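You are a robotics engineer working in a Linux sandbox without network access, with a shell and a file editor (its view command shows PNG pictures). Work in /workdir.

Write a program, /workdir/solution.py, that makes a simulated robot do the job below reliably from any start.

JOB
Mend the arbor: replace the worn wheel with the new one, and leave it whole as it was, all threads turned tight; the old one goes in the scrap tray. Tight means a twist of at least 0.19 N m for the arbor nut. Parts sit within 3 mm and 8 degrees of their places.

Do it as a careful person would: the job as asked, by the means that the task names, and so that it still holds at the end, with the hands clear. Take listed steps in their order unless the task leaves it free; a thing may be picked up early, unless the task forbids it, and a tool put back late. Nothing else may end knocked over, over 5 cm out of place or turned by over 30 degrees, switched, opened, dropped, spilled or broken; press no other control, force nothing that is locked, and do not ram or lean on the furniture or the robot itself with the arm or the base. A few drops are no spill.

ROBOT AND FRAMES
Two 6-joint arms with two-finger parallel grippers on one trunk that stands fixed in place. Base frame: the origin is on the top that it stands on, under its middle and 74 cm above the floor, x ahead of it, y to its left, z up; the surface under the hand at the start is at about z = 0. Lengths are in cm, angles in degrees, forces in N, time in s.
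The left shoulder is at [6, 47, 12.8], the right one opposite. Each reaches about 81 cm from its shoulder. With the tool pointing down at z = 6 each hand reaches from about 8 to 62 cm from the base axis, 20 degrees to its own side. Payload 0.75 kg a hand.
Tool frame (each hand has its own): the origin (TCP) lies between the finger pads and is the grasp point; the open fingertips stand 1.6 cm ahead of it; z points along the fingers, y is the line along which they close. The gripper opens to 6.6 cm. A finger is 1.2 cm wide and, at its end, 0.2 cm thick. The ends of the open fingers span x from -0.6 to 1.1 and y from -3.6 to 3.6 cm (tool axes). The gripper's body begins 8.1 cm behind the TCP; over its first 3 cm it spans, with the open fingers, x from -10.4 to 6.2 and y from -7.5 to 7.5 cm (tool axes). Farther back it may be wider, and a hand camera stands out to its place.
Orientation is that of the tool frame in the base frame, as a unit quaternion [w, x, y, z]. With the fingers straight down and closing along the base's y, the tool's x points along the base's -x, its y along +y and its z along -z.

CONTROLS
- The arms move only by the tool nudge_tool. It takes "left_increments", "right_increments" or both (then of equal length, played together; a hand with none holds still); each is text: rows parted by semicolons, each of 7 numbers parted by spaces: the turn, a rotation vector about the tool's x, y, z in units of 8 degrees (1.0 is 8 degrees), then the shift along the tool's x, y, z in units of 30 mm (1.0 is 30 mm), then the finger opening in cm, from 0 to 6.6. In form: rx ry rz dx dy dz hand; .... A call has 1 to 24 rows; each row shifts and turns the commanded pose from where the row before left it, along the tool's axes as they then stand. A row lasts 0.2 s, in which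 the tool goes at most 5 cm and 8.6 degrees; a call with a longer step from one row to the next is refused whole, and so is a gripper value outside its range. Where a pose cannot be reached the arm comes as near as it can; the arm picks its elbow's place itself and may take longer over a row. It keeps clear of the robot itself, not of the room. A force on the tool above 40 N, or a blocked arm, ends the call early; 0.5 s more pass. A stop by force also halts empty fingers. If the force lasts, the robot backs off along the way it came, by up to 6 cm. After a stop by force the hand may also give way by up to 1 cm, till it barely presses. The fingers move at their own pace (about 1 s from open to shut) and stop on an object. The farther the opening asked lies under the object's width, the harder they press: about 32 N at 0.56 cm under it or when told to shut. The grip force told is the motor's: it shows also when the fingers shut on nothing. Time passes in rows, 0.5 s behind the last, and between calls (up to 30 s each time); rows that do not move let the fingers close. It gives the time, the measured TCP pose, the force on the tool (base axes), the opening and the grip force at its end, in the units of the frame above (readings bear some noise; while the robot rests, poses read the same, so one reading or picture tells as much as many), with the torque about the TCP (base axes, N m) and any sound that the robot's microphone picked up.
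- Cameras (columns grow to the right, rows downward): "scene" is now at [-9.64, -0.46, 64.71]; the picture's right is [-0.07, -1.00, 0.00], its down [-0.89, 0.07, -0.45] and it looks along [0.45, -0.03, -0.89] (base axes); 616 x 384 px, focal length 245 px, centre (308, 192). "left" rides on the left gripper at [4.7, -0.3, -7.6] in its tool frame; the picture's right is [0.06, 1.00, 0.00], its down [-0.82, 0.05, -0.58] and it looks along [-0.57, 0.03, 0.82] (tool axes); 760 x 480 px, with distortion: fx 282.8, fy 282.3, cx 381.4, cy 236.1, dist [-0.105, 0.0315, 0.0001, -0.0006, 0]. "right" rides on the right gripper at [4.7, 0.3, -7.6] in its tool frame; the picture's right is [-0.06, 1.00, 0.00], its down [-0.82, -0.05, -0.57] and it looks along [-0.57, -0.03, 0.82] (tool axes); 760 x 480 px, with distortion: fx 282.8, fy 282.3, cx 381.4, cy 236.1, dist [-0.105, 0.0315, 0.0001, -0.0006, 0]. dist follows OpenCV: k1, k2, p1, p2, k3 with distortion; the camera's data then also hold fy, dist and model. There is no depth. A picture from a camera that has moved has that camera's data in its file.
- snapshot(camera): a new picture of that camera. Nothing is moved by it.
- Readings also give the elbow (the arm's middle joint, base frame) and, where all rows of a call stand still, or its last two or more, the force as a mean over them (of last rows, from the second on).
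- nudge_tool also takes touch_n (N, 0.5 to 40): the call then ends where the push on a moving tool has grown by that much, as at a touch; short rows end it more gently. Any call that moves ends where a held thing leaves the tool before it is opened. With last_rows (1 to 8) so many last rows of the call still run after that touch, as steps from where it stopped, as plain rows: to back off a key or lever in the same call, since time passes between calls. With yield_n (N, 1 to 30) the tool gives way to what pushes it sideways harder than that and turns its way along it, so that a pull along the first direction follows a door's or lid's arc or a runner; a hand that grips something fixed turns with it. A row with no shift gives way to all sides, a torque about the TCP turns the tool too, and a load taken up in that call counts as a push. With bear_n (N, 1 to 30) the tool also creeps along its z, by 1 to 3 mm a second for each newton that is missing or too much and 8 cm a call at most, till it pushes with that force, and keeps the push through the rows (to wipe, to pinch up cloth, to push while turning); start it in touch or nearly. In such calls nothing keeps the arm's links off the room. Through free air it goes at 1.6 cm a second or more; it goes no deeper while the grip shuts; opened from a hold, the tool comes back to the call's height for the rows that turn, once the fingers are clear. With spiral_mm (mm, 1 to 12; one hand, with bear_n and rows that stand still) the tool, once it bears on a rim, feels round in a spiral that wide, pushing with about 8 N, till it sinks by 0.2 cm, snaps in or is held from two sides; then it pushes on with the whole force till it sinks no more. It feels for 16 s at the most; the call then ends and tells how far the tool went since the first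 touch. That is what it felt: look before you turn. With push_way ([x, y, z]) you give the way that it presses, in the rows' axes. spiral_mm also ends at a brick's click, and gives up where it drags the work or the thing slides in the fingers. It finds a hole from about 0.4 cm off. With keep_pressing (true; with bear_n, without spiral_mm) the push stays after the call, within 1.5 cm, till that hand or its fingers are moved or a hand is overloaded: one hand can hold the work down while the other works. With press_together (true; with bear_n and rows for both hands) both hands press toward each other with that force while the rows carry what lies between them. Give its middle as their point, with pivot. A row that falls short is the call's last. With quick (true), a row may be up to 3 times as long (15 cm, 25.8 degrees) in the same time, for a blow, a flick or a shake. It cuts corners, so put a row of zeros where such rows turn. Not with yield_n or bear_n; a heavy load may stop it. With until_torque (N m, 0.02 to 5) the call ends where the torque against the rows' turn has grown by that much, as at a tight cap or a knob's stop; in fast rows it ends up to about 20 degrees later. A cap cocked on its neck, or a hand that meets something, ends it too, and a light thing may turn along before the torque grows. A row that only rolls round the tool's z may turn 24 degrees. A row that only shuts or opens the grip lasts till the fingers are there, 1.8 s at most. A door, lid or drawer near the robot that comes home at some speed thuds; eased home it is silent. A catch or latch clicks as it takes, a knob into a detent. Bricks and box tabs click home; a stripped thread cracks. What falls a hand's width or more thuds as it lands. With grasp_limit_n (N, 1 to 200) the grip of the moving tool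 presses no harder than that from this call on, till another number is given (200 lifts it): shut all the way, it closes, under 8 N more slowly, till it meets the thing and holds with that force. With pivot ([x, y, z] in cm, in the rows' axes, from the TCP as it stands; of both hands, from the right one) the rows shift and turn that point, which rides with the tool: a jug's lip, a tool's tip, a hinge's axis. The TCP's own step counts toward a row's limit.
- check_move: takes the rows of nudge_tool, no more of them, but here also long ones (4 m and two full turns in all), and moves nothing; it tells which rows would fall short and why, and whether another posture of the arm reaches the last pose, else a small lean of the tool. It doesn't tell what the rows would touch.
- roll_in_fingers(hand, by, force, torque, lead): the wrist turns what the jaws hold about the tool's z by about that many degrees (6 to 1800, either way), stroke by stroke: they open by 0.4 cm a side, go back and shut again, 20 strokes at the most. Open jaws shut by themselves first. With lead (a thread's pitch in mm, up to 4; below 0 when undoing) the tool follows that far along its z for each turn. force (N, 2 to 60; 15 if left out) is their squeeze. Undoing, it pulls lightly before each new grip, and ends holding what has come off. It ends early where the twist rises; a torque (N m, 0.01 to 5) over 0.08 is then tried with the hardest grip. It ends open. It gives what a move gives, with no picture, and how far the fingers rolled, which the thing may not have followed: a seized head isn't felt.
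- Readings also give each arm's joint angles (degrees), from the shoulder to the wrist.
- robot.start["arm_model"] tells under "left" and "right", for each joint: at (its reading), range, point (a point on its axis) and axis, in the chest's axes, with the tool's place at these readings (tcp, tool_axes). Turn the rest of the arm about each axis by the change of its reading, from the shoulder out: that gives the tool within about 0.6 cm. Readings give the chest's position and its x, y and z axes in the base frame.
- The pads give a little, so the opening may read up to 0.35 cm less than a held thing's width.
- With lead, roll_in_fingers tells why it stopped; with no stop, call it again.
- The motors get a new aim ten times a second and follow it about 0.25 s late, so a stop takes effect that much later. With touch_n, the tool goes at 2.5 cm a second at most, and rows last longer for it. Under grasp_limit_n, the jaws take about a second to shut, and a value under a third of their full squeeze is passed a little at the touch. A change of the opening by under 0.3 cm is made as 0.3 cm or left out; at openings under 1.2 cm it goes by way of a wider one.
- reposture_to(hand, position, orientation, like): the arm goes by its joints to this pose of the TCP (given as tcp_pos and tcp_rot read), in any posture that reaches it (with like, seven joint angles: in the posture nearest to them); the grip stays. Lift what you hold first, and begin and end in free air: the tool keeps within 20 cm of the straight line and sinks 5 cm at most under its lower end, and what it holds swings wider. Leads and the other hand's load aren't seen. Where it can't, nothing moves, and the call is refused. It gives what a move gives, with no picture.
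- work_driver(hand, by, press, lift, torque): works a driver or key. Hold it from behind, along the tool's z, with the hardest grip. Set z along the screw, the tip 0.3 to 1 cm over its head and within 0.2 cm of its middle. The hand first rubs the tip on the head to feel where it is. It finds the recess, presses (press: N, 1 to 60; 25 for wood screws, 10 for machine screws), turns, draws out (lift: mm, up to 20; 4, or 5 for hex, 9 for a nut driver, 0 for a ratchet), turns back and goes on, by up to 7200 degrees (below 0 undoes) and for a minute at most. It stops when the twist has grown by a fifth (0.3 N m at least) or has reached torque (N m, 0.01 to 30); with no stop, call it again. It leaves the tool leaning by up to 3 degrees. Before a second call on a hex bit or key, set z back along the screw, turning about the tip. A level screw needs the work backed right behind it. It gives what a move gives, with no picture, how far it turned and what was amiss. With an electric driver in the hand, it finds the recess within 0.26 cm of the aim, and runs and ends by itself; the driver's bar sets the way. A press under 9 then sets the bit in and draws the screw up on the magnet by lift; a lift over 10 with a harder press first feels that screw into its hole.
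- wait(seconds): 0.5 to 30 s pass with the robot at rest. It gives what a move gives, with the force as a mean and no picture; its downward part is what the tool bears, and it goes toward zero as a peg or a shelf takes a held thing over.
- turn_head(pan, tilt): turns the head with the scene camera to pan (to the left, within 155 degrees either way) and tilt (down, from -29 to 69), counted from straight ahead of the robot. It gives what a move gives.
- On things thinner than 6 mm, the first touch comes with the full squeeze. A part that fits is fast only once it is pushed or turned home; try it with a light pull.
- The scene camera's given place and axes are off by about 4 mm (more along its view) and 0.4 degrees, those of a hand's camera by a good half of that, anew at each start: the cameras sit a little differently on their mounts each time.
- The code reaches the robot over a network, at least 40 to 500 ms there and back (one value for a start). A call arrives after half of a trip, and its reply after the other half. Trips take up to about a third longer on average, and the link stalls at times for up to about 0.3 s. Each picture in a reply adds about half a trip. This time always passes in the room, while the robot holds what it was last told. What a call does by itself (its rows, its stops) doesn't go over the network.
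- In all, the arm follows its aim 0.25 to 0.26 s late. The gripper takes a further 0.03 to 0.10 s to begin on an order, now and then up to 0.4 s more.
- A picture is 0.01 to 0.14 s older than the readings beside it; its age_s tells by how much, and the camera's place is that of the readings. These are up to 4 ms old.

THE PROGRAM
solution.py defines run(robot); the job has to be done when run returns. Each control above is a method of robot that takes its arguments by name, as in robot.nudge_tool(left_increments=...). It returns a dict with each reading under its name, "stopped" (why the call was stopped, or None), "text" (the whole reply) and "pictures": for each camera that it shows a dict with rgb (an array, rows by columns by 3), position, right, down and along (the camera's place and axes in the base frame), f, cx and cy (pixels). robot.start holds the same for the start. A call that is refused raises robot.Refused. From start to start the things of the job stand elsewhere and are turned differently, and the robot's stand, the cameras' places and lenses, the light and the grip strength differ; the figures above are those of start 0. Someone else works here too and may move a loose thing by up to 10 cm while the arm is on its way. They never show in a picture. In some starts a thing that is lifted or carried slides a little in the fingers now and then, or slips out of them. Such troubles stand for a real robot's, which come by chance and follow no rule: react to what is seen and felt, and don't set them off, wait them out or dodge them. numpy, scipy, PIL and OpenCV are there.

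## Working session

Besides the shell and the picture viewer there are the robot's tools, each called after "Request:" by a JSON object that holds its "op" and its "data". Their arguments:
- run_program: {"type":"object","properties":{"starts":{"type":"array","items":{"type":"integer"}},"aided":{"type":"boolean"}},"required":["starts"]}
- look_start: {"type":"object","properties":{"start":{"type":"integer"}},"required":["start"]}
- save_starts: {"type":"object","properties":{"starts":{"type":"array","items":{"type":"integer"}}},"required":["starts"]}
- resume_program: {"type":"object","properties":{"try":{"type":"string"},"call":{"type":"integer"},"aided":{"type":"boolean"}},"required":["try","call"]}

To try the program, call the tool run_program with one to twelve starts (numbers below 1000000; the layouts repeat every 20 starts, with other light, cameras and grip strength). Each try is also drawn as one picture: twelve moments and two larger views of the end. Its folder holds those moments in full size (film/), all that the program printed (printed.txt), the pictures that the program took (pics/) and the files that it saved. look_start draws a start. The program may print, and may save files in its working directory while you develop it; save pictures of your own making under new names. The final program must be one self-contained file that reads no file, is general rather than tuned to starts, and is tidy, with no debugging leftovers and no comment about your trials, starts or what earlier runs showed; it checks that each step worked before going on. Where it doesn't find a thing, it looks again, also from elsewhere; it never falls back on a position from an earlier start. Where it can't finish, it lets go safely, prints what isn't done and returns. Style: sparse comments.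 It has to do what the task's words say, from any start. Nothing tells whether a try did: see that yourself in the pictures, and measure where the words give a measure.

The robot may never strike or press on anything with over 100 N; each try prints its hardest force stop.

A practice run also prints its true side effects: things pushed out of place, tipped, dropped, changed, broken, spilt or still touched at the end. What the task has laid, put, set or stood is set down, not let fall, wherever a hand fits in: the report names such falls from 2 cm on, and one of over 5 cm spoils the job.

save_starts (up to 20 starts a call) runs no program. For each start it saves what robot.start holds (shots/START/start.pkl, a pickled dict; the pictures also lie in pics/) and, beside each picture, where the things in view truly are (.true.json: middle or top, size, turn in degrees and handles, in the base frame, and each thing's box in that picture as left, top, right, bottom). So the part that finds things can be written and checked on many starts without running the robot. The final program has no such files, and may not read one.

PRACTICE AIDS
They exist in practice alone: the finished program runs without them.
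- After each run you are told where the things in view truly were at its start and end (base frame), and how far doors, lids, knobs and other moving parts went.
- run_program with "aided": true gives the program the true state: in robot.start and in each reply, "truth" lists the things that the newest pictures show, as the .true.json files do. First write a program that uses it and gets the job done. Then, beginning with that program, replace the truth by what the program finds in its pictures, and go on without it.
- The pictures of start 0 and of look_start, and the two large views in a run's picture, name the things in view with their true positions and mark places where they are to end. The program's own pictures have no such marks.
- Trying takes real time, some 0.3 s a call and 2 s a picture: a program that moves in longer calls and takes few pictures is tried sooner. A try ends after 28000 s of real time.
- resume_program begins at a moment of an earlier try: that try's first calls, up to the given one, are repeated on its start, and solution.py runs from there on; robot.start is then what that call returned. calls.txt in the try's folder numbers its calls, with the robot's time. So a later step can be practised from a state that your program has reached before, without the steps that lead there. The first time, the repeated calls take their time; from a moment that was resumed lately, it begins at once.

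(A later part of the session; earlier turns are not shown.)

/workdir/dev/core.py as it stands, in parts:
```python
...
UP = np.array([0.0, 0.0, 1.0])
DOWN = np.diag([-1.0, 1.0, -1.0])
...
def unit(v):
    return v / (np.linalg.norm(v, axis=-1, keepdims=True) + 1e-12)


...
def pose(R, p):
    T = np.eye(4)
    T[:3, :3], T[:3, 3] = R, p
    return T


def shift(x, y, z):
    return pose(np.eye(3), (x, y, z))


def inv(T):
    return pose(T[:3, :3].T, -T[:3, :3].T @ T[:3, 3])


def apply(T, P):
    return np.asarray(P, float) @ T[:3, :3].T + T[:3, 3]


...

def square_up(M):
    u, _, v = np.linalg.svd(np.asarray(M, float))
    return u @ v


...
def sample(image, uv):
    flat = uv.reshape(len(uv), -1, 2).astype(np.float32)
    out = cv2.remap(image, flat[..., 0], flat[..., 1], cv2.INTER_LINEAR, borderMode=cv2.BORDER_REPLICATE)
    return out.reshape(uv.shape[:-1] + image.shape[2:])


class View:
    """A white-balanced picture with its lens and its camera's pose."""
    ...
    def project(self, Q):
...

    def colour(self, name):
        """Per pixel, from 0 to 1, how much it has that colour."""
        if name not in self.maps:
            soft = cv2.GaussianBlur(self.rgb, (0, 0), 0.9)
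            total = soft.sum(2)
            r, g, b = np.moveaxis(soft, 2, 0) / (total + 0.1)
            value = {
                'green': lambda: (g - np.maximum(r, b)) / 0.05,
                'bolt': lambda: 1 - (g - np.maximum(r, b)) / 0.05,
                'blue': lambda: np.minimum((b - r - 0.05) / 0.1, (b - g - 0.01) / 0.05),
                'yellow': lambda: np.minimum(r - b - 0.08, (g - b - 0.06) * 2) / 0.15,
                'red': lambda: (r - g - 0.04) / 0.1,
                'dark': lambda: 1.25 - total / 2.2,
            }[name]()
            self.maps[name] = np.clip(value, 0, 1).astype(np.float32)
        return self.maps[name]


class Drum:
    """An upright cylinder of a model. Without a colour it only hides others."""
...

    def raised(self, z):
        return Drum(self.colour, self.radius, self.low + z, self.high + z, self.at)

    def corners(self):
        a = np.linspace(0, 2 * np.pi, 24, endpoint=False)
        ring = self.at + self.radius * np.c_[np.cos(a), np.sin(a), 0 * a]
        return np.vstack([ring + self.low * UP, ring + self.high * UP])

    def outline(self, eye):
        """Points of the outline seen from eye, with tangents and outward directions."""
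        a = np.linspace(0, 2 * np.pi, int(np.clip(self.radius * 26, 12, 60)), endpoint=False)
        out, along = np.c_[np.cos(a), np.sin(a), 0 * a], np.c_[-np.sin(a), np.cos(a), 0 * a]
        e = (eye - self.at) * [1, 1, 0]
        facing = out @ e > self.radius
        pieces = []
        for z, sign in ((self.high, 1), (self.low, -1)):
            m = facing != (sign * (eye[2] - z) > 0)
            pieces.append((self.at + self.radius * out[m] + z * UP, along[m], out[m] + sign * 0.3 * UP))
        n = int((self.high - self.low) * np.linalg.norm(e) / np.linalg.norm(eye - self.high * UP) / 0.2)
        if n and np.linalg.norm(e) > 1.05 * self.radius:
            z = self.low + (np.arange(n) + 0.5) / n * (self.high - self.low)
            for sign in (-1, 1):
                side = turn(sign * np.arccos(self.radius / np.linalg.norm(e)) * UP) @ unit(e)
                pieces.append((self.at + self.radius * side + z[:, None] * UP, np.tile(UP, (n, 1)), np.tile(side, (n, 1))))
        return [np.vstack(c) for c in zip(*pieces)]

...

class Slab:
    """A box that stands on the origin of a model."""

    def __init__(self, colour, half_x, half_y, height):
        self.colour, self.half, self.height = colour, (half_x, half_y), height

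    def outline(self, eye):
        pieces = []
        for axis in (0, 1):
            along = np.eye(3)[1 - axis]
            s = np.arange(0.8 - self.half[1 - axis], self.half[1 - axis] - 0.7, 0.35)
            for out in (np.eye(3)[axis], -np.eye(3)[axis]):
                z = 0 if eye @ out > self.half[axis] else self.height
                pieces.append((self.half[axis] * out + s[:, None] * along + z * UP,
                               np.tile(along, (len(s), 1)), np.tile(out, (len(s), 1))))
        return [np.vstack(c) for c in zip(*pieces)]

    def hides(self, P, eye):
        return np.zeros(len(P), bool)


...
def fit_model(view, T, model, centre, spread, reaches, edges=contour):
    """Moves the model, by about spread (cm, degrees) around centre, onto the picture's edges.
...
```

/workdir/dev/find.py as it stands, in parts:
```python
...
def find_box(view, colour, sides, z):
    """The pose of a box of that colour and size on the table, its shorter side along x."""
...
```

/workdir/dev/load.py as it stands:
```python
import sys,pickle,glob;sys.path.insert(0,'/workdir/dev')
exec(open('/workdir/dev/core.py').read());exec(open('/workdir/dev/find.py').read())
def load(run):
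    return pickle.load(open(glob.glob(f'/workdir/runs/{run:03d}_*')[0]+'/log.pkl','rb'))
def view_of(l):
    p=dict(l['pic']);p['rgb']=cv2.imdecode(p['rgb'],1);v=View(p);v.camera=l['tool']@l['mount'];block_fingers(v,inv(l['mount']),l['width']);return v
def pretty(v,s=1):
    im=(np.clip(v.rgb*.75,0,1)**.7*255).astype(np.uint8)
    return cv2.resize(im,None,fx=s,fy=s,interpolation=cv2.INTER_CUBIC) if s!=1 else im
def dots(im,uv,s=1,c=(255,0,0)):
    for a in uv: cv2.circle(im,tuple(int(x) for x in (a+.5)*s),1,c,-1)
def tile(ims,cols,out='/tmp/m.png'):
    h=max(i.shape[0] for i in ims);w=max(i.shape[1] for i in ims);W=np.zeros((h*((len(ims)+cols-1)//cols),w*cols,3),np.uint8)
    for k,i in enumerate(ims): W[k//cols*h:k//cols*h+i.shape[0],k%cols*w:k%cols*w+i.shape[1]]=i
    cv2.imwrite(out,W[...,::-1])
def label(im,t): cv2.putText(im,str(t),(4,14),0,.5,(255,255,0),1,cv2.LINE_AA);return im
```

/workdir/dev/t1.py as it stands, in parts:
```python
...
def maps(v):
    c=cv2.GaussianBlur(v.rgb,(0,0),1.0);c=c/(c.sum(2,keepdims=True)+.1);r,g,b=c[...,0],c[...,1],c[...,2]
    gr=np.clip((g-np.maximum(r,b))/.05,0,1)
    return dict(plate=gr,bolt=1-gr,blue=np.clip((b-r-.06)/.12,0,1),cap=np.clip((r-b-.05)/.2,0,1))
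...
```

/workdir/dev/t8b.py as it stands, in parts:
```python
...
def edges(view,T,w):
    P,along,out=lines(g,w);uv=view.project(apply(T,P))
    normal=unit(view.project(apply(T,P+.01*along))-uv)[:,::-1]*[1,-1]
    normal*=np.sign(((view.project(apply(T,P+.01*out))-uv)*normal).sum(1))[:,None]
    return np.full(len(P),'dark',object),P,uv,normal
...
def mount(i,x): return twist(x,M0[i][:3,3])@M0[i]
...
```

View /tmp/m.png

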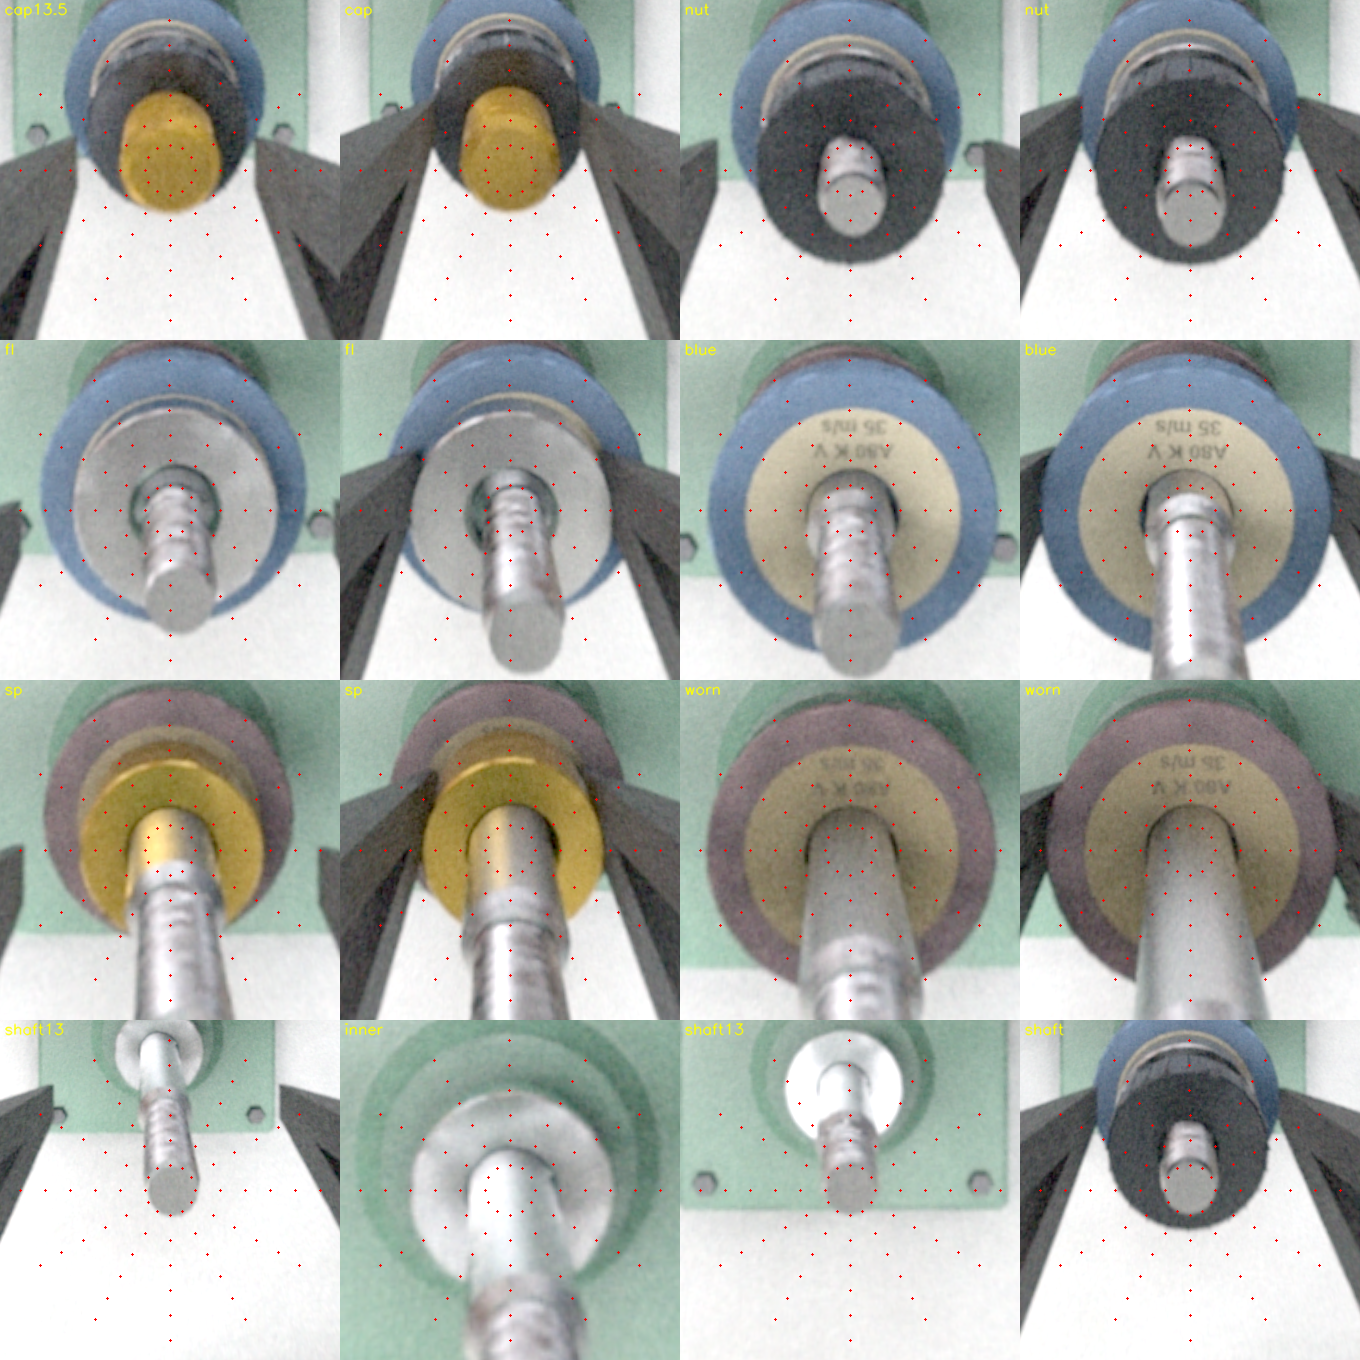

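```bash
cd /workdir; python3 - <<'E'
s=open('dev/core.py').read()
s=s.replace('''class Slab:''','''class Circle(Drum):
    """An edge on a top face."""

    def __init__(self, radius, z):
        super().__init__('steel', radius, z, z)

    def outline(self, eye):
        out = compass(int(np.clip(self.radius * 26, 18, 50)))
        return self.radius * out + self.high * UP, np.cross(UP, out), out

    def hides(self, P, eye):
        return np.zeros(len(P), bool)


class Slab:''')
s=s.replace('''def square_up(M):''','''def compass(n):
    a = np.linspace(0, 2 * np.pi, n, endpoint=False)
    return np.c_[np.cos(a), np.sin(a), 0 * a]


def square_up(M):''')
s=s.replace('''    def raised(self, z):
        return Drum(self.colour, self.radius, self.low + z, self.high + z, self.at)

''','')
s=s.replace('''        a = np.linspace(0, 2 * np.pi, 24, endpoint=False)
        ring = self.at + self.radius * np.c_[np.cos(a), np.sin(a), 0 * a]
''','''        ring = self.at + self.radius * compass(24)
''')
s=s.replace('''        a = np.linspace(0, 2 * np.pi, int(np.clip(self.radius * 26, 12, 60)), endpoint=False)
        out, along = np.c_[np.cos(a), np.sin(a), 0 * a], np.c_[-np.sin(a), np.cos(a), 0 * a]
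        e =''','''        out = compass(int(np.clip(self.radius * 26, 12, 60)))
        along = np.cross(UP, out)
        e =''')
s=s.replace('''    def colour(self, name):''','''    def edge_field(self):
        """Per pixel, the direction of an edge as a vector of twice its angle, up to 1 long."""
        if 'edges' not in self.maps:
            soft = cv2.GaussianBlur(np.sqrt(self.rgb + 0.02), (0, 0), 1.3)
            dv, du = np.gradient(soft, axis=(0, 1))
            field = np.dstack([(du * du - dv * dv).sum(2), (2 * du * dv).sum(2)])
            field /= np.linalg.norm(field, axis=2, keepdims=True) + 0.012 ** 2
            self.maps['edges'] = cv2.GaussianBlur(field, (0, 0), 0.8)
        return self.maps['edges']

    def colour(self, name):''')
open('dev/core.py','w').write(s)
E
cat > dev/parts.py <<'E'


# ---------------------------------------------------------------- the parts

class Part:
    """A round part. Seat is the height of its underside on the arbor, hold that of the TCP over its underside."""

    def __init__(self, name, colour, radius, height, circles, seat, hold, rim=None):
        self.name, self.colour, self.radius, self.height = name, colour, radius, height
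        self.circles, self.seat, self.hold = circles, seat, hold
        self.rim = rim or (0, height)
        self.place = None

    def model(self, z=0):
        return [Drum('steel', self.radius, z + self.rim[0], z + self.rim[1])] + [Circle(r, z + self.height) for r in self.circles]


NEW = Part('new wheel', 'pink', 2.9, 1.6, (0.88, 2.14), 4.4, 1.85)
WORN = Part('worn wheel', 'maroon', 2.9, 1.6, (0.88, 2.14), 4.4, 1.8)
SPACER = Part('spacer', 'yellow', 1.8, 1.8, (0.88,), 6.0, 1.9)
BLUE = Part('blue wheel', 'blue', 2.9, 1.3, (0.88, 2.14), 7.8, 1.8)
FLANGE = Part('flange', 'steel', 2.0, 1.0, (0.88,), 9.1, 1.8)
NUT = Part('nut', 'dark', 1.84, 1.5, (0.68,), 10.15, 1.9, (0.55, 1.5))
CAP = Part('cap', 'yellow', 1.0, 1.6, (), 11.9, 1.85, (0, 1.4))


def outline_scores(view, T, part, places):
    """How well the picture's edges follow the part's outline at each place. T leads from their frame to the camera."""
    out = compass(20)
    facing = (inv(T)[:3, 3] - places) @ out.T > part.radius
    rings = [(part.radius, np.where(facing, *part.rim)[..., None])] + [(r, part.height) for r in part.circles]
    total, count = 0, 0
    for k, (radius, z) in enumerate(rings):
        uv = view.project(apply(T, places[:, None] + radius * out + z * UP).astype(np.float32))
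        flat = view.project(apply(T, places[:, None] + radius * out).astype(np.float32)) if k == 0 else uv
        du, dv = np.moveaxis(unit(np.roll(flat, 1, 1) - np.roll(flat, -1, 1)), 2, 0)
        field, free = sample(view.edge_field(), uv), view.free(uv) * (1 if k == 0 else 0.6)
        total = total + (free * (field[..., 0] * (dv * dv - du * du) - field[..., 1] * 2 * du * dv)).sum(1)
        count = count + np.maximum(free.sum(1), 0.6 * len(out) * (1 if k == 0 else 0.6))
    return total / count


def table_places(view, part, middle, reach, level=0):
    """Places within reach of middle, two pixels apart in the picture."""
    uv = np.mgrid[4:view.size[0]:2, 4:view.size[1]:2].reshape(2, -1).T.astype(float)
    K = np.array([[view.f[0], 0, view.c[0]], [0, view.f[1], view.c[1]], [0, 0, 1]])
    rays = np.c_[cv2.undistortPoints(uv[:, None], K, view.dist)[:, 0], np.ones(len(uv))] @ view.camera[:3, :3].T
    eye = view.camera[:3, 3]
    P = eye + rays * ((eye[2] - level - part.height) / np.maximum(-rays[:, 2:], 1e-3)) - part.height * UP
    return P[(np.linalg.norm(P[:, :2] - middle[:2], axis=1) < reach) & (unit(rays)[:, 2] < -0.45) & view.free(uv)]


def tint(view, T, part):
    """The part's colour at the pose T (part to camera) and that of its surroundings."""
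    inner = max(part.circles, default=0.2)
    shades = []
    for radii, z in ((np.linspace(inner + 0.2, part.radius - 0.25, 3), part.height), (part.radius + np.array([0.9, 1.3]), 0)):
        uv = view.project(apply(T, radii[:, None, None] * compass(24) + z * UP))
        free = view.free(uv)
        shades.append(np.median(sample(view.rgb, uv)[free], 0) if free.sum() > 5 else np.ones(3))
    return shades


def candidates(view, T, part, places, spread, most=5):
    if not len(places):
        return
    scores = np.concatenate([outline_scores(view, T, part, p) for p in np.array_split(places, len(places) // 8000 + 1)])
    for _ in range(most):
        best = scores.argmax()
        if scores[best] < 0.2:
            return
        fit, share, count = fit_model(view, T @ shift(*places[best]), part.model(), part.height * UP, spread, (4, 3, 2, 2))
        yield scores[best], fit, share, count
        scores[np.linalg.norm(places - places[best], axis=1) < part.radius] = 0
E
sed -i "s#exec(open('/workdir/dev/find.py').read())#exec(open('/workdir/dev/find.py').read());exec(open('/workdir/dev/parts.py').read())#" dev/load.py
cat > /tmp/v.py <<'E'
exec(open('/workdir/dev/load.py').read())
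import time
np.set_printoptions(precision=2,suppress=True,linewidth=200)
L=load(11)
A=L[4]['A'];off=A[:3,3]-[22,10,0]
names={'new wheel':NEW,'worn wheel':WORN,'wheel spacer':SPACER,'blue wheel':BLUE,'arbor flange':FLANGE,'arbor nut':NUT,'thread cap':CAP}
for i in (3,11,19,27,35,36,38):
    l=L[i];v=view_of(l)
    for t in l['truth']:
        if t['name'] in names and t['centre'][2]<1:
            p=names[t['name']];c=np.array(t['centre'])+off
            t0=time.time();pl=table_places(v,p,c,12)
            print(i,p.name,len(pl))
            for sc,F,sh,n in candidates(v,inv(v.camera),p,pl,[.3,.3,.1,.5,.5,.01],3):
                print('     %.2f sh %.2f n %d'%(sc,sh,n),(v.camera@F)[:3,3]-c*[1,1,0],*tint(v,F,p),'%.1fs'%(time.time()-t0))
E
python3 /tmp/v.py
```

```text
3 new wheel 7058
     0.32 sh 0.26 n 28 [ 9.12 -2.02 -0.03] [0.46 0.64 0.55] [0.59 0.82 0.7 ] 0.1s
3 nut 21649
     0.78 sh 0.69 n 46 [-0.01  0.24  0.06] [0.25 0.26 0.28] [0.74 0.73 0.73] 0.1s
     0.32 sh 0.40 n 27 [-0.12 -5.48 -0.01] [1.12 1.05 0.97] [1.13 1.12 1.13] 0.2s
3 cap 21228
     0.93 sh 0.93 n 28 [ 0.01  0.19 -0.01] [1.47 1.1  0.48] [1.07 1.07 1.06] 0.1s
     0.42 sh 0.39 n 11 [-0.21  6.97 -0.  ] [0.16 0.17 0.19] [0.53 0.53 0.52] 0.1s
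     0.42 sh 0.32 n 11 [ -4.09 -10.29  -0.  ] [0.66 0.82 0.72] [0.72 0.9  0.79] 0.1s
11 new wheel 0
11 flange 21090
     0.77 sh 0.75 n 57 [-0.1   0.23 -0.05] [0.68 0.68 0.68] [0.74 0.74 0.72] 0.2s
     0.63 sh 0.50 n 25 [-7.    6.16 -0.04] [0.2  0.2  0.22] [0.77 0.78 0.77] 0.2s
     0.29 sh 0.27 n 10 [-7.23  0.36  0.  ] [0.93 0.92 0.91] [0.9  0.9  0.89] 0.2s
11 nut 19160
     0.72 sh 0.80 n 39 [-0.02  0.22  0.04] [0.2  0.2  0.23] [0.73 0.74 0.73] 0.1s
     0.64 sh 0.55 n 37 [ 6.62 -5.51  0.03] [0.68 0.67 0.66] [0.72 0.71 0.7 ] 0.2s
     0.29 sh 0.32 n 11 [-0.23 -5.5   0.  ] [0.95 0.92 0.89] [0.92 0.92 0.91] 0.2s
11 cap 18752
     0.71 sh 0.46 n 6 [ 0.2   0.28 -0.  ] [1.48 1.09 0.4 ] [0.96 0.97 0.95] 0.1s
     0.59 sh 0.43 n 9 [0.15 6.72 0.  ] [0.18 0.18 0.2 ] [0.29 0.28 0.31] 0.1s
     0.44 sh 0.57 n 12 [ 0.39  5.05 -0.  ] [0.24 0.24 0.27] [0.58 0.59 0.59] 0.1s
19 new wheel 0
19 blue wheel 22151
     0.94 sh 0.96 n 128 [-0.14  0.31 -0.03] [0.36 0.48 0.64] [0.74 0.75 0.73] 0.3s
     0.42 sh 0.25 n 34 [-1.07 -7.13 -0.  ] [0.99 0.99 0.98] [1.05 1.06 1.06] 0.3s
19 flange 20204
     0.88 sh 0.62 n 48 [-0.2   0.35 -0.07] [1.78 1.69 1.65] [1.01 1.02 1.01] 0.1s
     0.86 sh 0.42 n 32 [0.72 7.93 0.04] [0.94 0.87 0.69] [0.37 0.47 0.6 ] 0.2s
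     0.43 sh 0.28 n 19 [ -2.57 -10.77   0.01] [0.65 0.85 0.73] [1.06 1.06 1.06] 0.2s
19 nut 18001
     0.80 sh 0.46 n 32 [ 6.52 -5.21  0.01] [1.75 1.68 1.64] [1.01 1.01 1.  ] 0.2s
     0.52 sh 0.43 n 29 [7.37 2.49 0.01] [0.9  0.85 0.67] [0.37 0.48 0.62] 0.2s
     0.23 sh 0.22 n 8 [ 0.89  0.69 -0.  ] [0.74 0.75 0.83] [0.98 0.99 0.99] 0.2s
19 cap 16322
     0.71 sh 0.41 n 13 [ 7.38 -0.26 -0.  ] [1.72 1.66 1.64] [1.34 1.31 1.32] 0.1s
     0.66 sh 0.23 n 7 [ 6.84  0.78 -0.01] [0.61 0.62 0.62] [0.97 0.96 0.96] 0.1s
     0.59 sh 0.57 n 16 [ 7.82  7.87 -0.01] [0.16 0.18 0.19] [0.87 0.81 0.7 ] 0.1s
27 new wheel 13505
     0.93 sh 0.94 n 81 [-0.03 -0.06  0.  ] [1.41 0.82 0.91] [1.14 1.11 1.12] 0.2s
     0.26 sh 0.20 n 16 [ 8.42 -0.98 -0.01] [0.61 0.76 0.71] [1.13 1.16 1.17] 0.2s
     0.24 sh 0.35 n 28 [ 4.27 -5.76  0.03] [1.04 1.06 1.07] [1.04 0.87 0.9 ] 0.2s
27 spacer 21992
     0.91 sh 0.79 n 57 [ 0.08  0.13 -0.06] [1.16 0.91 0.35] [0.69 0.7  0.7 ] 0.2s
     0.80 sh 0.47 n 37 [7.13 0.26 0.  ] [0.29 0.3  0.32] [0.81 0.83 0.83] 0.2s
     0.21 sh 0.16 n 8 [-6.99  7.11  0.01] [0.21 0.22 0.22] [0.21 0.2  0.2 ] 0.2s
27 blue wheel 7336
     0.94 sh 0.97 n 138 [0.4  0.14 0.06] [0.54 0.72 0.94] [0.91 0.94 0.95] 0.1s
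     0.45 sh 0.39 n 39 [-0.78 -7.74 -0.  ] [0.9  0.93 0.94] [1.   1.02 1.02] 0.2s
     0.38 sh 0.31 n 43 [-7.48 -1.82 -0.04] [0.85 0.88 0.88] [0.92 0.94 0.95] 0.2s
27 flange 5600
     0.85 sh 0.38 n 30 [1.61 7.78 0.06] [1.42 1.37 1.15] [0.58 0.73 0.86] 0.1s
     0.81 sh 0.59 n 47 [-6.24  5.88 -0.03] [0.29 0.31 0.33] [0.89 0.92 0.93] 0.1s
     0.64 sh 0.60 n 39 [ 0.36 -0.03  0.01] [1.01 1.02 1.01] [1.   1.02 1.01] 0.1s
27 nut 13790
     0.83 sh 0.70 n 48 [0.15 0.1  0.07] [0.3  0.31 0.33] [0.83 0.86 0.85] 0.1s
     0.78 sh 0.38 n 27 [8.18 2.01 0.02] [1.44 1.38 1.16] [0.59 0.7  0.87] 0.1s
     0.78 sh 0.46 n 31 [-6.96  0.13 -0.03] [0.97 0.75 0.27] [0.7  0.71 0.71] 0.1s
27 cap 14334
     0.74 sh 0.36 n 13 [ 7.23  0.17 -0.02] [0.51 0.54 0.54] [0.87 0.91 0.91] 0.1s
     0.69 sh 0.42 n 15 [ 8.33  7.72 -0.02] [0.13 0.2  0.26] [0.36 0.49 0.62] 0.1s
     0.63 sh 0.57 n 17 [-6.47  5.74 -0.01] [0.34 0.31 0.2 ] [0.64 0.65 0.46] 0.1s
35 new wheel 4113
35 spacer 18920
     0.93 sh 0.61 n 30 [-0.23  0.41 -0.03] [1.87 1.78 1.54] [1.04 1.02 1.02] 0.2s
     0.75 sh 0.22 n 12 [6.87 0.52 0.02] [0.62 0.64 0.69] [0.96 0.97 0.96] 0.2s
     0.50 sh 0.46 n 33 [5.22 7.27 0.06] [0.56 0.48 0.33] [0.4  0.33 0.34] 0.2s
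35 blue wheel 11923
     0.96 sh 0.95 n 109 [-0.    0.38 -0.02] [0.54 0.71 0.95] [0.96 0.98 0.97] 0.1s
     0.86 sh 0.93 n 125 [-9.35  5.36  0.23] [0.38 0.32 0.33] [0.8  0.8  0.81] 0.1s
     0.39 sh 0.33 n 30 [-7.47 -1.8  -0.04] [0.91 0.92 0.91] [1.01 1.01 1.02] 0.1s
35 flange 9542
     0.84 sh 0.39 n 31 [1.23 7.84 0.02] [1.47 1.38 1.16] [0.53 0.68 0.86] 0.2s
     0.77 sh 0.45 n 26 [-6.85  6.02  0.01] [0.61 0.62 0.68] [1.   0.99 1.  ] 0.2s
     0.47 sh 0.28 n 21 [-7.21 -0.01 -0.02] [1.13 1.1  1.09] [1.16 1.15 1.15] 0.2s
35 nut 21043
     0.78 sh 0.69 n 36 [-0.25  0.42  0.06] [0.61 0.62 0.68] [0.97 0.98 0.97] 0.2s
     0.75 sh 0.54 n 38 [7.77 2.24 0.01] [1.46 1.38 1.16] [0.57 0.7  0.86] 0.2s
     0.67 sh 0.46 n 22 [-7.31  0.47  0.01] [1.85 1.76 1.46] [1.04 1.03 1.02] 0.3s
35 cap 16485
     0.96 sh 1.00 n 34 [-0.12  0.38 -0.04] [1.59 1.21 0.5 ] [1.13 1.12 1.11] 0.1s
     0.76 sh 0.50 n 17 [ 7.84  7.91 -0.  ] [0.2  0.26 0.29] [0.53 0.7  0.92] 0.1s
     0.71 sh 0.65 n 22 [ 9.22  7.48 -0.02] [1.47 1.38 1.17] [1.25 1.23 1.13] 0.1s
35 worn wheel 22583
     0.94 sh 0.78 n 89 [ 8.98 -4.46 -0.08] [0.54 0.71 0.95] [0.97 0.97 1.  ] 0.2s
     0.89 sh 0.94 n 128 [-0.17  0.47  0.01] [0.38 0.32 0.33] [0.8 0.8 0.8] 0.2s
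     0.44 sh 0.31 n 26 [-5.71 -6.49 -0.02] [1.02 1.02 1.02] [1.06 1.06 1.06] 0.2s
36 new wheel 6671
     0.23 sh 0.22 n 29 [ 9.07 -2.05  0.03] [0.45 0.57 0.5 ] [0.81 0.82 0.82] 0.1s
36 spacer 10048
     0.85 sh 0.76 n 61 [-0.1   0.23 -0.09] [0.59 0.41 0.12] [0.86 0.86 0.85] 0.1s
     0.77 sh 0.44 n 35 [ 7.    0.11 -0.02] [0.2  0.2  0.21] [0.89 0.91 0.9 ] 0.1s
     0.63 sh 0.43 n 35 [5.34 7.26 0.03] [0.88 0.76 0.54] [0.66 0.66 0.52] 0.1s
36 blue wheel 5178
     0.94 sh 0.84 n 119 [-9.28  5.55  0.08] [0.55 0.46 0.47] [0.84 0.85 0.85] 0.1s
     0.44 sh 0.42 n 30 [-0.96  0.45  0.02] [0.75 0.79 0.9 ] [0.97 0.98 0.99] 0.1s
     0.36 sh 0.21 n 30 [-7.59 -1.25 -0.03] [0.85 0.86 0.86] [0.94 0.95 0.94] 0.1s
36 flange 7052
     0.78 sh 0.61 n 49 [-6.78  6.37 -0.05] [0.2  0.2  0.21] [0.91 0.92 0.92] 0.1s
     0.56 sh 0.41 n 17 [-0.1   8.21 -0.  ] [0.79 0.86 1.  ] [0.92 0.93 0.94] 0.1s
     0.47 sh 0.38 n 30 [-7.08  0.75 -0.02] [0.98 0.96 0.92] [1.01 1.01 1.  ] 0.1s
36 nut 11461
     0.88 sh 0.69 n 49 [-0.08  0.21  0.06] [0.2  0.2  0.21] [0.89 0.91 0.91] 0.1s
     0.62 sh 0.44 n 31 [-7.21  0.43 -0.03] [0.57 0.4  0.13] [0.86 0.86 0.85] 0.1s
     0.61 sh 0.37 n 26 [-1.44  7.19  0.01] [0.88 0.76 0.54] [0.65 0.62 0.51] 0.1s
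36 cap 12726
     0.95 sh 1.00 n 34 [ 0.04  0.24 -0.03] [1.44 1.07 0.32] [1.01 1.   0.99] 0.1s
     0.67 sh 0.53 n 10 [7.24 8.57 0.01] [1.4  1.32 1.1 ] [0.55 0.65 0.78] 0.1s
     0.57 sh 0.41 n 14 [-7.29  6.75 -0.  ] [0.55 0.38 0.11] [0.67 0.53 0.2 ] 0.2s
36 worn wheel 8576
     0.95 sh 1.00 n 144 [-0.09  0.49 -0.08] [0.55 0.45 0.47] [0.87 0.87 0.87] 0.2s
     0.36 sh 0.27 n 38 [ 1.6  -6.95 -0.01] [0.85 0.87 0.87] [0.94 0.95 0.95] 0.2s
     0.35 sh 0.30 n 34 [-5.82 -7.58 -0.  ] [0.77 0.78 0.77] [0.92 0.92 0.91] 0.2s
38 new wheel 9784
     0.24 sh 0.34 n 22 [ 1.28  0.1  -0.  ] [0.78 0.75 0.75] [0.81 0.8  0.79] 0.2s
     0.24 sh 0.35 n 47 [ 8.87 -2.18 -0.01] [0.48 0.57 0.53] [0.72 0.73 0.72] 0.2s
38 spacer 12945
     0.82 sh 0.76 n 59 [ 0.05  0.06 -0.08] [0.67 0.47 0.15] [0.82 0.83 0.82] 0.1s
     0.74 sh 0.34 n 27 [5.45 6.94 0.03] [0.87 0.75 0.53] [0.72 0.69 0.52] 0.1s
     0.73 sh 0.42 n 33 [ 7.05 -0.12  0.  ] [0.21 0.21 0.23] [0.86 0.88 0.88] 0.1s
38 blue wheel 3594
     0.94 sh 0.87 n 122 [-9.09  5.24  0.03] [0.54 0.45 0.46] [0.87 0.88 0.87] 0.1s
     0.44 sh 0.37 n 47 [-7.59 -1.97 -0.03] [0.84 0.84 0.85] [0.9  0.91 0.91] 0.1s
     0.38 sh 0.17 n 19 [-7.88 -7.2   0.01] [0.95 0.95 0.95] [0.94 0.93 0.93] 0.1s
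38 flange 6457
     0.78 sh 0.55 n 44 [-6.6   6.06 -0.06] [0.21 0.21 0.23] [0.88 0.89 0.9 ] 0.1s
     0.44 sh 0.29 n 20 [-6.9   0.53 -0.01] [0.98 0.95 0.94] [0.97 0.97 0.97] 0.1s
     0.30 sh 0.31 n 24 [ -2.99 -10.58  -0.02] [0.5  0.68 0.58] [0.74 0.81 0.77] 0.1s
38 nut 10511
     0.83 sh 0.83 n 57 [ 0.02 -0.01  0.07] [0.21 0.21 0.23] [0.88 0.89 0.89] 0.1s
     0.72 sh 0.41 n 28 [-7.05  0.16  0.01] [0.64 0.45 0.15] [0.84 0.83 0.83] 0.1s
     0.64 sh 0.38 n 27 [-1.5   7.28  0.03] [0.86 0.74 0.53] [0.57 0.5  0.49] 0.1s
38 cap 12592
     0.95 sh 1.00 n 32 [ 0.15  0.09 -0.03] [1.43 1.06 0.34] [0.99 0.98 0.98] 0.1s
     0.68 sh 0.53 n 18 [-6.46  6.93  0.  ] [0.64 0.45 0.17] [0.73 0.62 0.48] 0.1s
     0.51 sh 0.21 n 7 [ 0.49  5.2  -0.  ] [0.18 0.19 0.2 ] [0.73 0.74 0.74] 0.1s
38 worn wheel 10308
     0.95 sh 1.00 n 142 [ 0.09  0.25 -0.15] [0.54 0.45 0.46] [0.87 0.87 0.87] 0.1s
     0.41 sh 0.33 n 42 [ 1.52 -7.09 -0.05] [0.84 0.85 0.85] [0.89 0.91 0.89] 0.1s
     0.32 sh 0.24 n 33 [-5.45 -7.02 -0.02] [0.84 0.85 0.84] [0.88 0.89 0.89] 0.2s
```

```bash
cd /workdir
python3 - <<'E'
s=open('dev/parts.py').read()
a=s.index("def tint(")
s=s[:a]+'''def has_colour(view, T, part):
    """Whether the part's top face, at the pose T (part to camera), has the part's colour."""
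    inner = max(part.circles, default=0.1)
    shades = []
    for radii, z in ((np.linspace(inner + 0.2, part.radius - 0.25, 3), part.height), (part.radius + np.array([0.9, 1.3]), 0)):
        uv = view.project(apply(T, radii[:, None, None] * compass(24) + z * UP))
        free = view.free(uv)
        shades.append(np.median(sample(view.rgb, uv)[free], 0) if free.sum() > 5 else np.ones(3))
    (r, g, b), (R, _, B) = [c / c.sum() for c in shades]
    light = shades[0].mean() / np.clip(shades[1].mean(), 0.6, 1.1)
    grey = np.ptp([r, g, b]) < 0.055
    return {'pink': r - g > 0.05 and b > g - 0.02 and light > 0.62,
            'maroon': r - g > 0.025 and b > g - 0.02 and light < 0.75,
            'yellow': r - b > 0.12 and g - b > 0.06 and R - B < 0.12,
            'blue': b - r > 0.08 and b - g > 0.03,
            'steel': grey and light > 0.5,
            'dark': r - b < 0.03 and b - r < 0.09 and light < 0.5}[part.colour]


def candidates(view, T, part, places, spread, most=6):
    """The part's likeliest poses, each with the share of its outline that lies on edges."""
    if not len(places):
        return
    scores = np.concatenate([outline_scores(view, T, part, p) for p in np.array_split(places, len(places) // 8000 + 1)])
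    for _ in range(most):
        best = scores.argmax()
        if scores[best] < 0.3:
            return
        fit, share, count = fit_model(view, T @ shift(*places[best]), part.model(), part.height * UP, spread, (4, 3, 2, 2))
        yield fit, share if count > 12 else 0, scores[best]
        scores[np.linalg.norm(places - places[best], axis=1) < part.radius] = 0


def find_lying(view, part, middle, reach, level=0, least=0.5):
    """Where the part lies flat on that level, or None."""
    found = [(share, apply(view.camera, fit[:3, 3]))
             for fit, share, _ in candidates(view, inv(view.camera), part, table_places(view, part, middle, reach, level),
                                             [0.3, 0.3, 0.1, 0.5, 0.5, 0.01])
             if share > least and has_colour(view, fit, part)]
    return max(found, key=lambda f: f[0])[1] if found else None


def find_held(view, mount, part):
    """The pose of the part between the fingers, in the tool's frame, or None."""
    places = np.mgrid[-1.5:1.51:0.06, -0.1:0.11:0.1, -1.2:0.61:0.1].reshape(3, -1).T - part.hold * UP
    for fit, share, _ in candidates(view, inv(mount) @ pose(DOWN, (0, 0, 0)), part, places, [0.3, 0.1, 0.3, 0.5, 2, 0.01], 1):
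        if share > 0.4:
            return mount @ fit
    return None
'''
open('dev/parts.py','w').write(s)
E
cat > /tmp/v.py <<'E'
exec(open('/workdir/dev/load.py').read())
np.set_printoptions(precision=2,suppress=True,linewidth=200)
L=load(11);L6=load(6)
A=L[4]['A'];off=A[:3,3]-[22,10,0]
for p,ii in ((CAP,(L6[8],L6[18])),(NUT,[L[i] for i in(0,2)]),(FLANGE,[L[i] for i in(6,8,10)]),(BLUE,[L[i] for i in(14,16,18)]),(SPACER,[L[i] for i in(22,24,26)]),(WORN,[L[i] for i in(30,32,34)])):
    for l in ii:
        v=view_of(l);mount=l['mount']
        places = np.mgrid[-1.5:1.51:0.06, -0.1:0.11:0.1, -1.2:0.61:0.1].reshape(3, -1).T - p.hold * UP
        for fit, share, sc in candidates(v, inv(mount) @ pose(DOWN, (0, 0, 0)), p, places, [0.3, 0.1, 0.3, 0.5, 2, 0.01], 1):
            H=mount@fit;W=l['tool']@H
            t=[t for t in l['truth'] if p.name.split()[0] in t['name'] and 'centre' in t][-1]
            print(p.name,'%.2f %.2f'%(sc,share),H[:3,3],np.degrees(H[:2,2]),'err',apply(W,[0,0,p.height/2])-off-t['centre'],has_colour(v,fit,p))
import pickle,json
for k in range(20):
    s=pickle.load(open(f'/workdir/shots/{k}/start.pkl','rb'));v=View(s['pictures']['scene'])
    t=json.load(open(glob.glob(f'/workdir/shots/{k}/pics/*scene.true.json')[0]));t=t if isinstance(t,list) else list(t.values())[0]
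    w=[x for x in t if x['name']=='new wheel'];lf=[x for x in t if x['name']=='leaflet']
    print(k,w and w[0]['centre'],lf and (lf[0]['centre'],lf[0]['yaw']),find_lying(v,NEW,np.array([20,10]),40))
E
python3 /tmp/v.py
```

```text
cap 0.96 1.00 [0.11 0.01 1.77] [-0.06 -0.01] err [-0. -0.  0.] True
cap 0.98 1.00 [0.12 0.01 1.78] [-0.06 -0.  ] err [-0.01  0.01  0.07] True
nut 0.77 0.76 [0.01 0.02 2.28] [-0.54 -0.01] err [-0.09 -0.03  0.22] True
nut 0.58 0.56 [-0.21  0.02  2.53] [-1.26 -0.03] err [-0.07  0.13  0.12] True
flange 0.57 0.42 [0.28 0.01 1.21] [-0.59 -0.09] err [-0.28  0.11  0.65] True
flange 0.70 0.79 [-0.06  0.02  1.86] [1.69 0.01] err [ 0.11  0.19 -0.02] True
flange 0.72 0.72 [-0.02  0.02  1.8 ] [-1.04 -0.01] err [-0.08  0.15 -0.02] True
blue wheel 0.62 0.77 [0.09 0.01 1.64] [-1.4  -0.03] err [0.04 0.01 0.02] True
blue wheel 0.90 0.83 [0.08 0.01 1.63] [-1.34 -0.05] err [ 0.08 -0.06  0.  ] True
blue wheel 0.92 0.80 [0.08 0.01 1.64] [-1.2  -0.02] err [-0.16  0.23  0.13] True
spacer 0.46 0.59 [-0.03  0.04  1.87] [-0.14  0.21] err [-0.03  0.07 -0.02] True
spacer 0.77 0.79 [-0.04  0.02  1.84] [0.24 0.03] err [0.06 0.08 0.05] False
spacer 0.83 0.74 [-0.03  0.01  1.83] [ 0.05 -0.23] err [-0.09  0.12  0.15] True
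worn wheel 0.45 0.65 [0.16 0.02 1.78] [-1.16  0.19] err [-0.02  0.03  0.04] True
worn wheel 0.84 0.77 [0.17 0.01 1.78] [-1.15  0.05] err [ 0.04  0.03 -0.06] True
worn wheel 0.86 0.78 [0.15 0.01 1.79] [-0.93 -0.07] err [-0.23  0.23  0.17] TrueTraceback (most recent call last):
  File "/tmp/v.py", line 17, in <module>
    w=[x for x in t if x['name']=='new wheel'];lf=[x for x in t if x['name']=='leaflet']
                  ^
TypeError: 'float' object is not iterable
```

```bash
cd /workdir; cat > /tmp/v.py <<'E'
exec(open('/workdir/dev/load.py').read())
np.set_printoptions(precision=1,suppress=True,linewidth=200)
import pickle,json
for k in range(20):
    s=pickle.load(open(f'/workdir/shots/{k}/start.pkl','rb'));v=View(s['pictures']['scene'])
    t=json.load(open(glob.glob(f'/workdir/shots/{k}/pics/*scene.true.json')[0]))
    if not isinstance(t,list): t=[x for x in t.values() if isinstance(x,list) and x and isinstance(x[0],dict)][0]
    w=[x for x in t if x['name']=='new wheel'];lf=[x for x in t if x['name']=='leaflet'];a=[x for x in t if x['name']=='arbor nut']
    print(k,a and a[0]['centre'][:2],w and w[0]['centre'][:2],lf and (lf[0]['centre'][:2],lf[0]['yaw']),find_lying(v,NEW,np.array([20,10]),40),find_box(v,'green',(11,13),1.0)[:2,3])
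E
python3 /tmp/v.py
```

```text
0 [22.0, 10.0] [9.7, 16.3] ([54.9, 2.7], -80.0) [10.3 16.6 -0. ] [22.6 10.4]
1 [22.0, 5.0] [20.2, 21.8] ([49.2, 4.9], -89.0) [20.1 22.7 -0. ] [22.1  5.9]
2 [27.0, 5.0] [10.3, 13.9] ([49.0, 22.9], -75.0) [ 9.8 13.9 -0. ] [26.3  5.1]
3 [22.0, 10.0] [5.2, 13.1] ([51.3, 11.6], -79.0) [ 5.7 13.3 -0. ] [22.8 10.2]
4 [27.0, 5.0] [18.6, 9.1] ([47.8, 9.7], -81.0) [18.4  9.4 -0. ] [26.5  5.3]
5 [22.0, 10.0] [30.0, 22.4] ([50.9, 17.5], -101.0) [30.5 22.7 -0. ] [22.3 10.1]
6 [27.0, 10.0] [16.3, 19.9] ([52.2, 7.4], -92.0) [16.6 20.4 -0. ] [27.2 10.5]
7 [22.0, 10.0] [19.2, 20.2] ([53.1, 23.6], -101.0) [19.2 20.7  0. ] [22.  10.5]
8 [22.0, 10.0] [12.2, 23.8] ([49.9, 5.3], -74.0) [12.1 24.4 -0. ] [21.9 10.7]
9 [27.0, 5.0] [36.6, 6.8] ([57.9, 5.9], -99.0) [37.2  6.6 -0. ] [27.4  4.8]
10 [22.0, 5.0] [16.9, 32.1] ([47.2, 8.5], -96.0) [17.2 31.1 -0. ] [22.  4.]
11 [27.0, 10.0] [33.9, 23.6] ([56.4, 17.7], -98.0) [33.6 23.6 -0. ] [26.6 10. ]
12 [22.0, 10.0] [28.5, 28.3] ([52.0, 28.0], -100.0) [28.6 27.9  0. ] [22.1  9.8]
13 [22.0, 10.0] [8.3, 11.4] ([50.5, 13.1], -82.0) [ 8.2 12.1 -0. ] [22.  10.7]
14 [22.0, 10.0] [7.8, 18.0] ([45.3, 20.2], -97.0) [ 8.3 18.  -0. ] [22.4 10.2]
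15 [22.0, 10.0] [20.2, 32.4] ([45.0, 7.4], -106.0) [19.7 31.8 -0. ] [21.5  9.4]
16 [22.0, 10.0] [27.1, 23.8] ([49.3, 18.8], -102.0) [28.  24.4 -0. ] [22.8 10.3]
17 [22.0, 10.0] [15.7, 25.8] ([52.6, 6.7], -82.0) [15.9 26.2 -0. ] [22.1 10.2]
18 [22.0, 10.0] [23.5, 23.3] ([53.1, 4.4], -98.0) [23.9 23.3 -0. ] [22.3  9.9]
19 [22.0, 10.0] [20.4, 19.7] ([43.7, 27.6], -110.0) [21.3 20.3 -0. ] [22.9 10.5]
```

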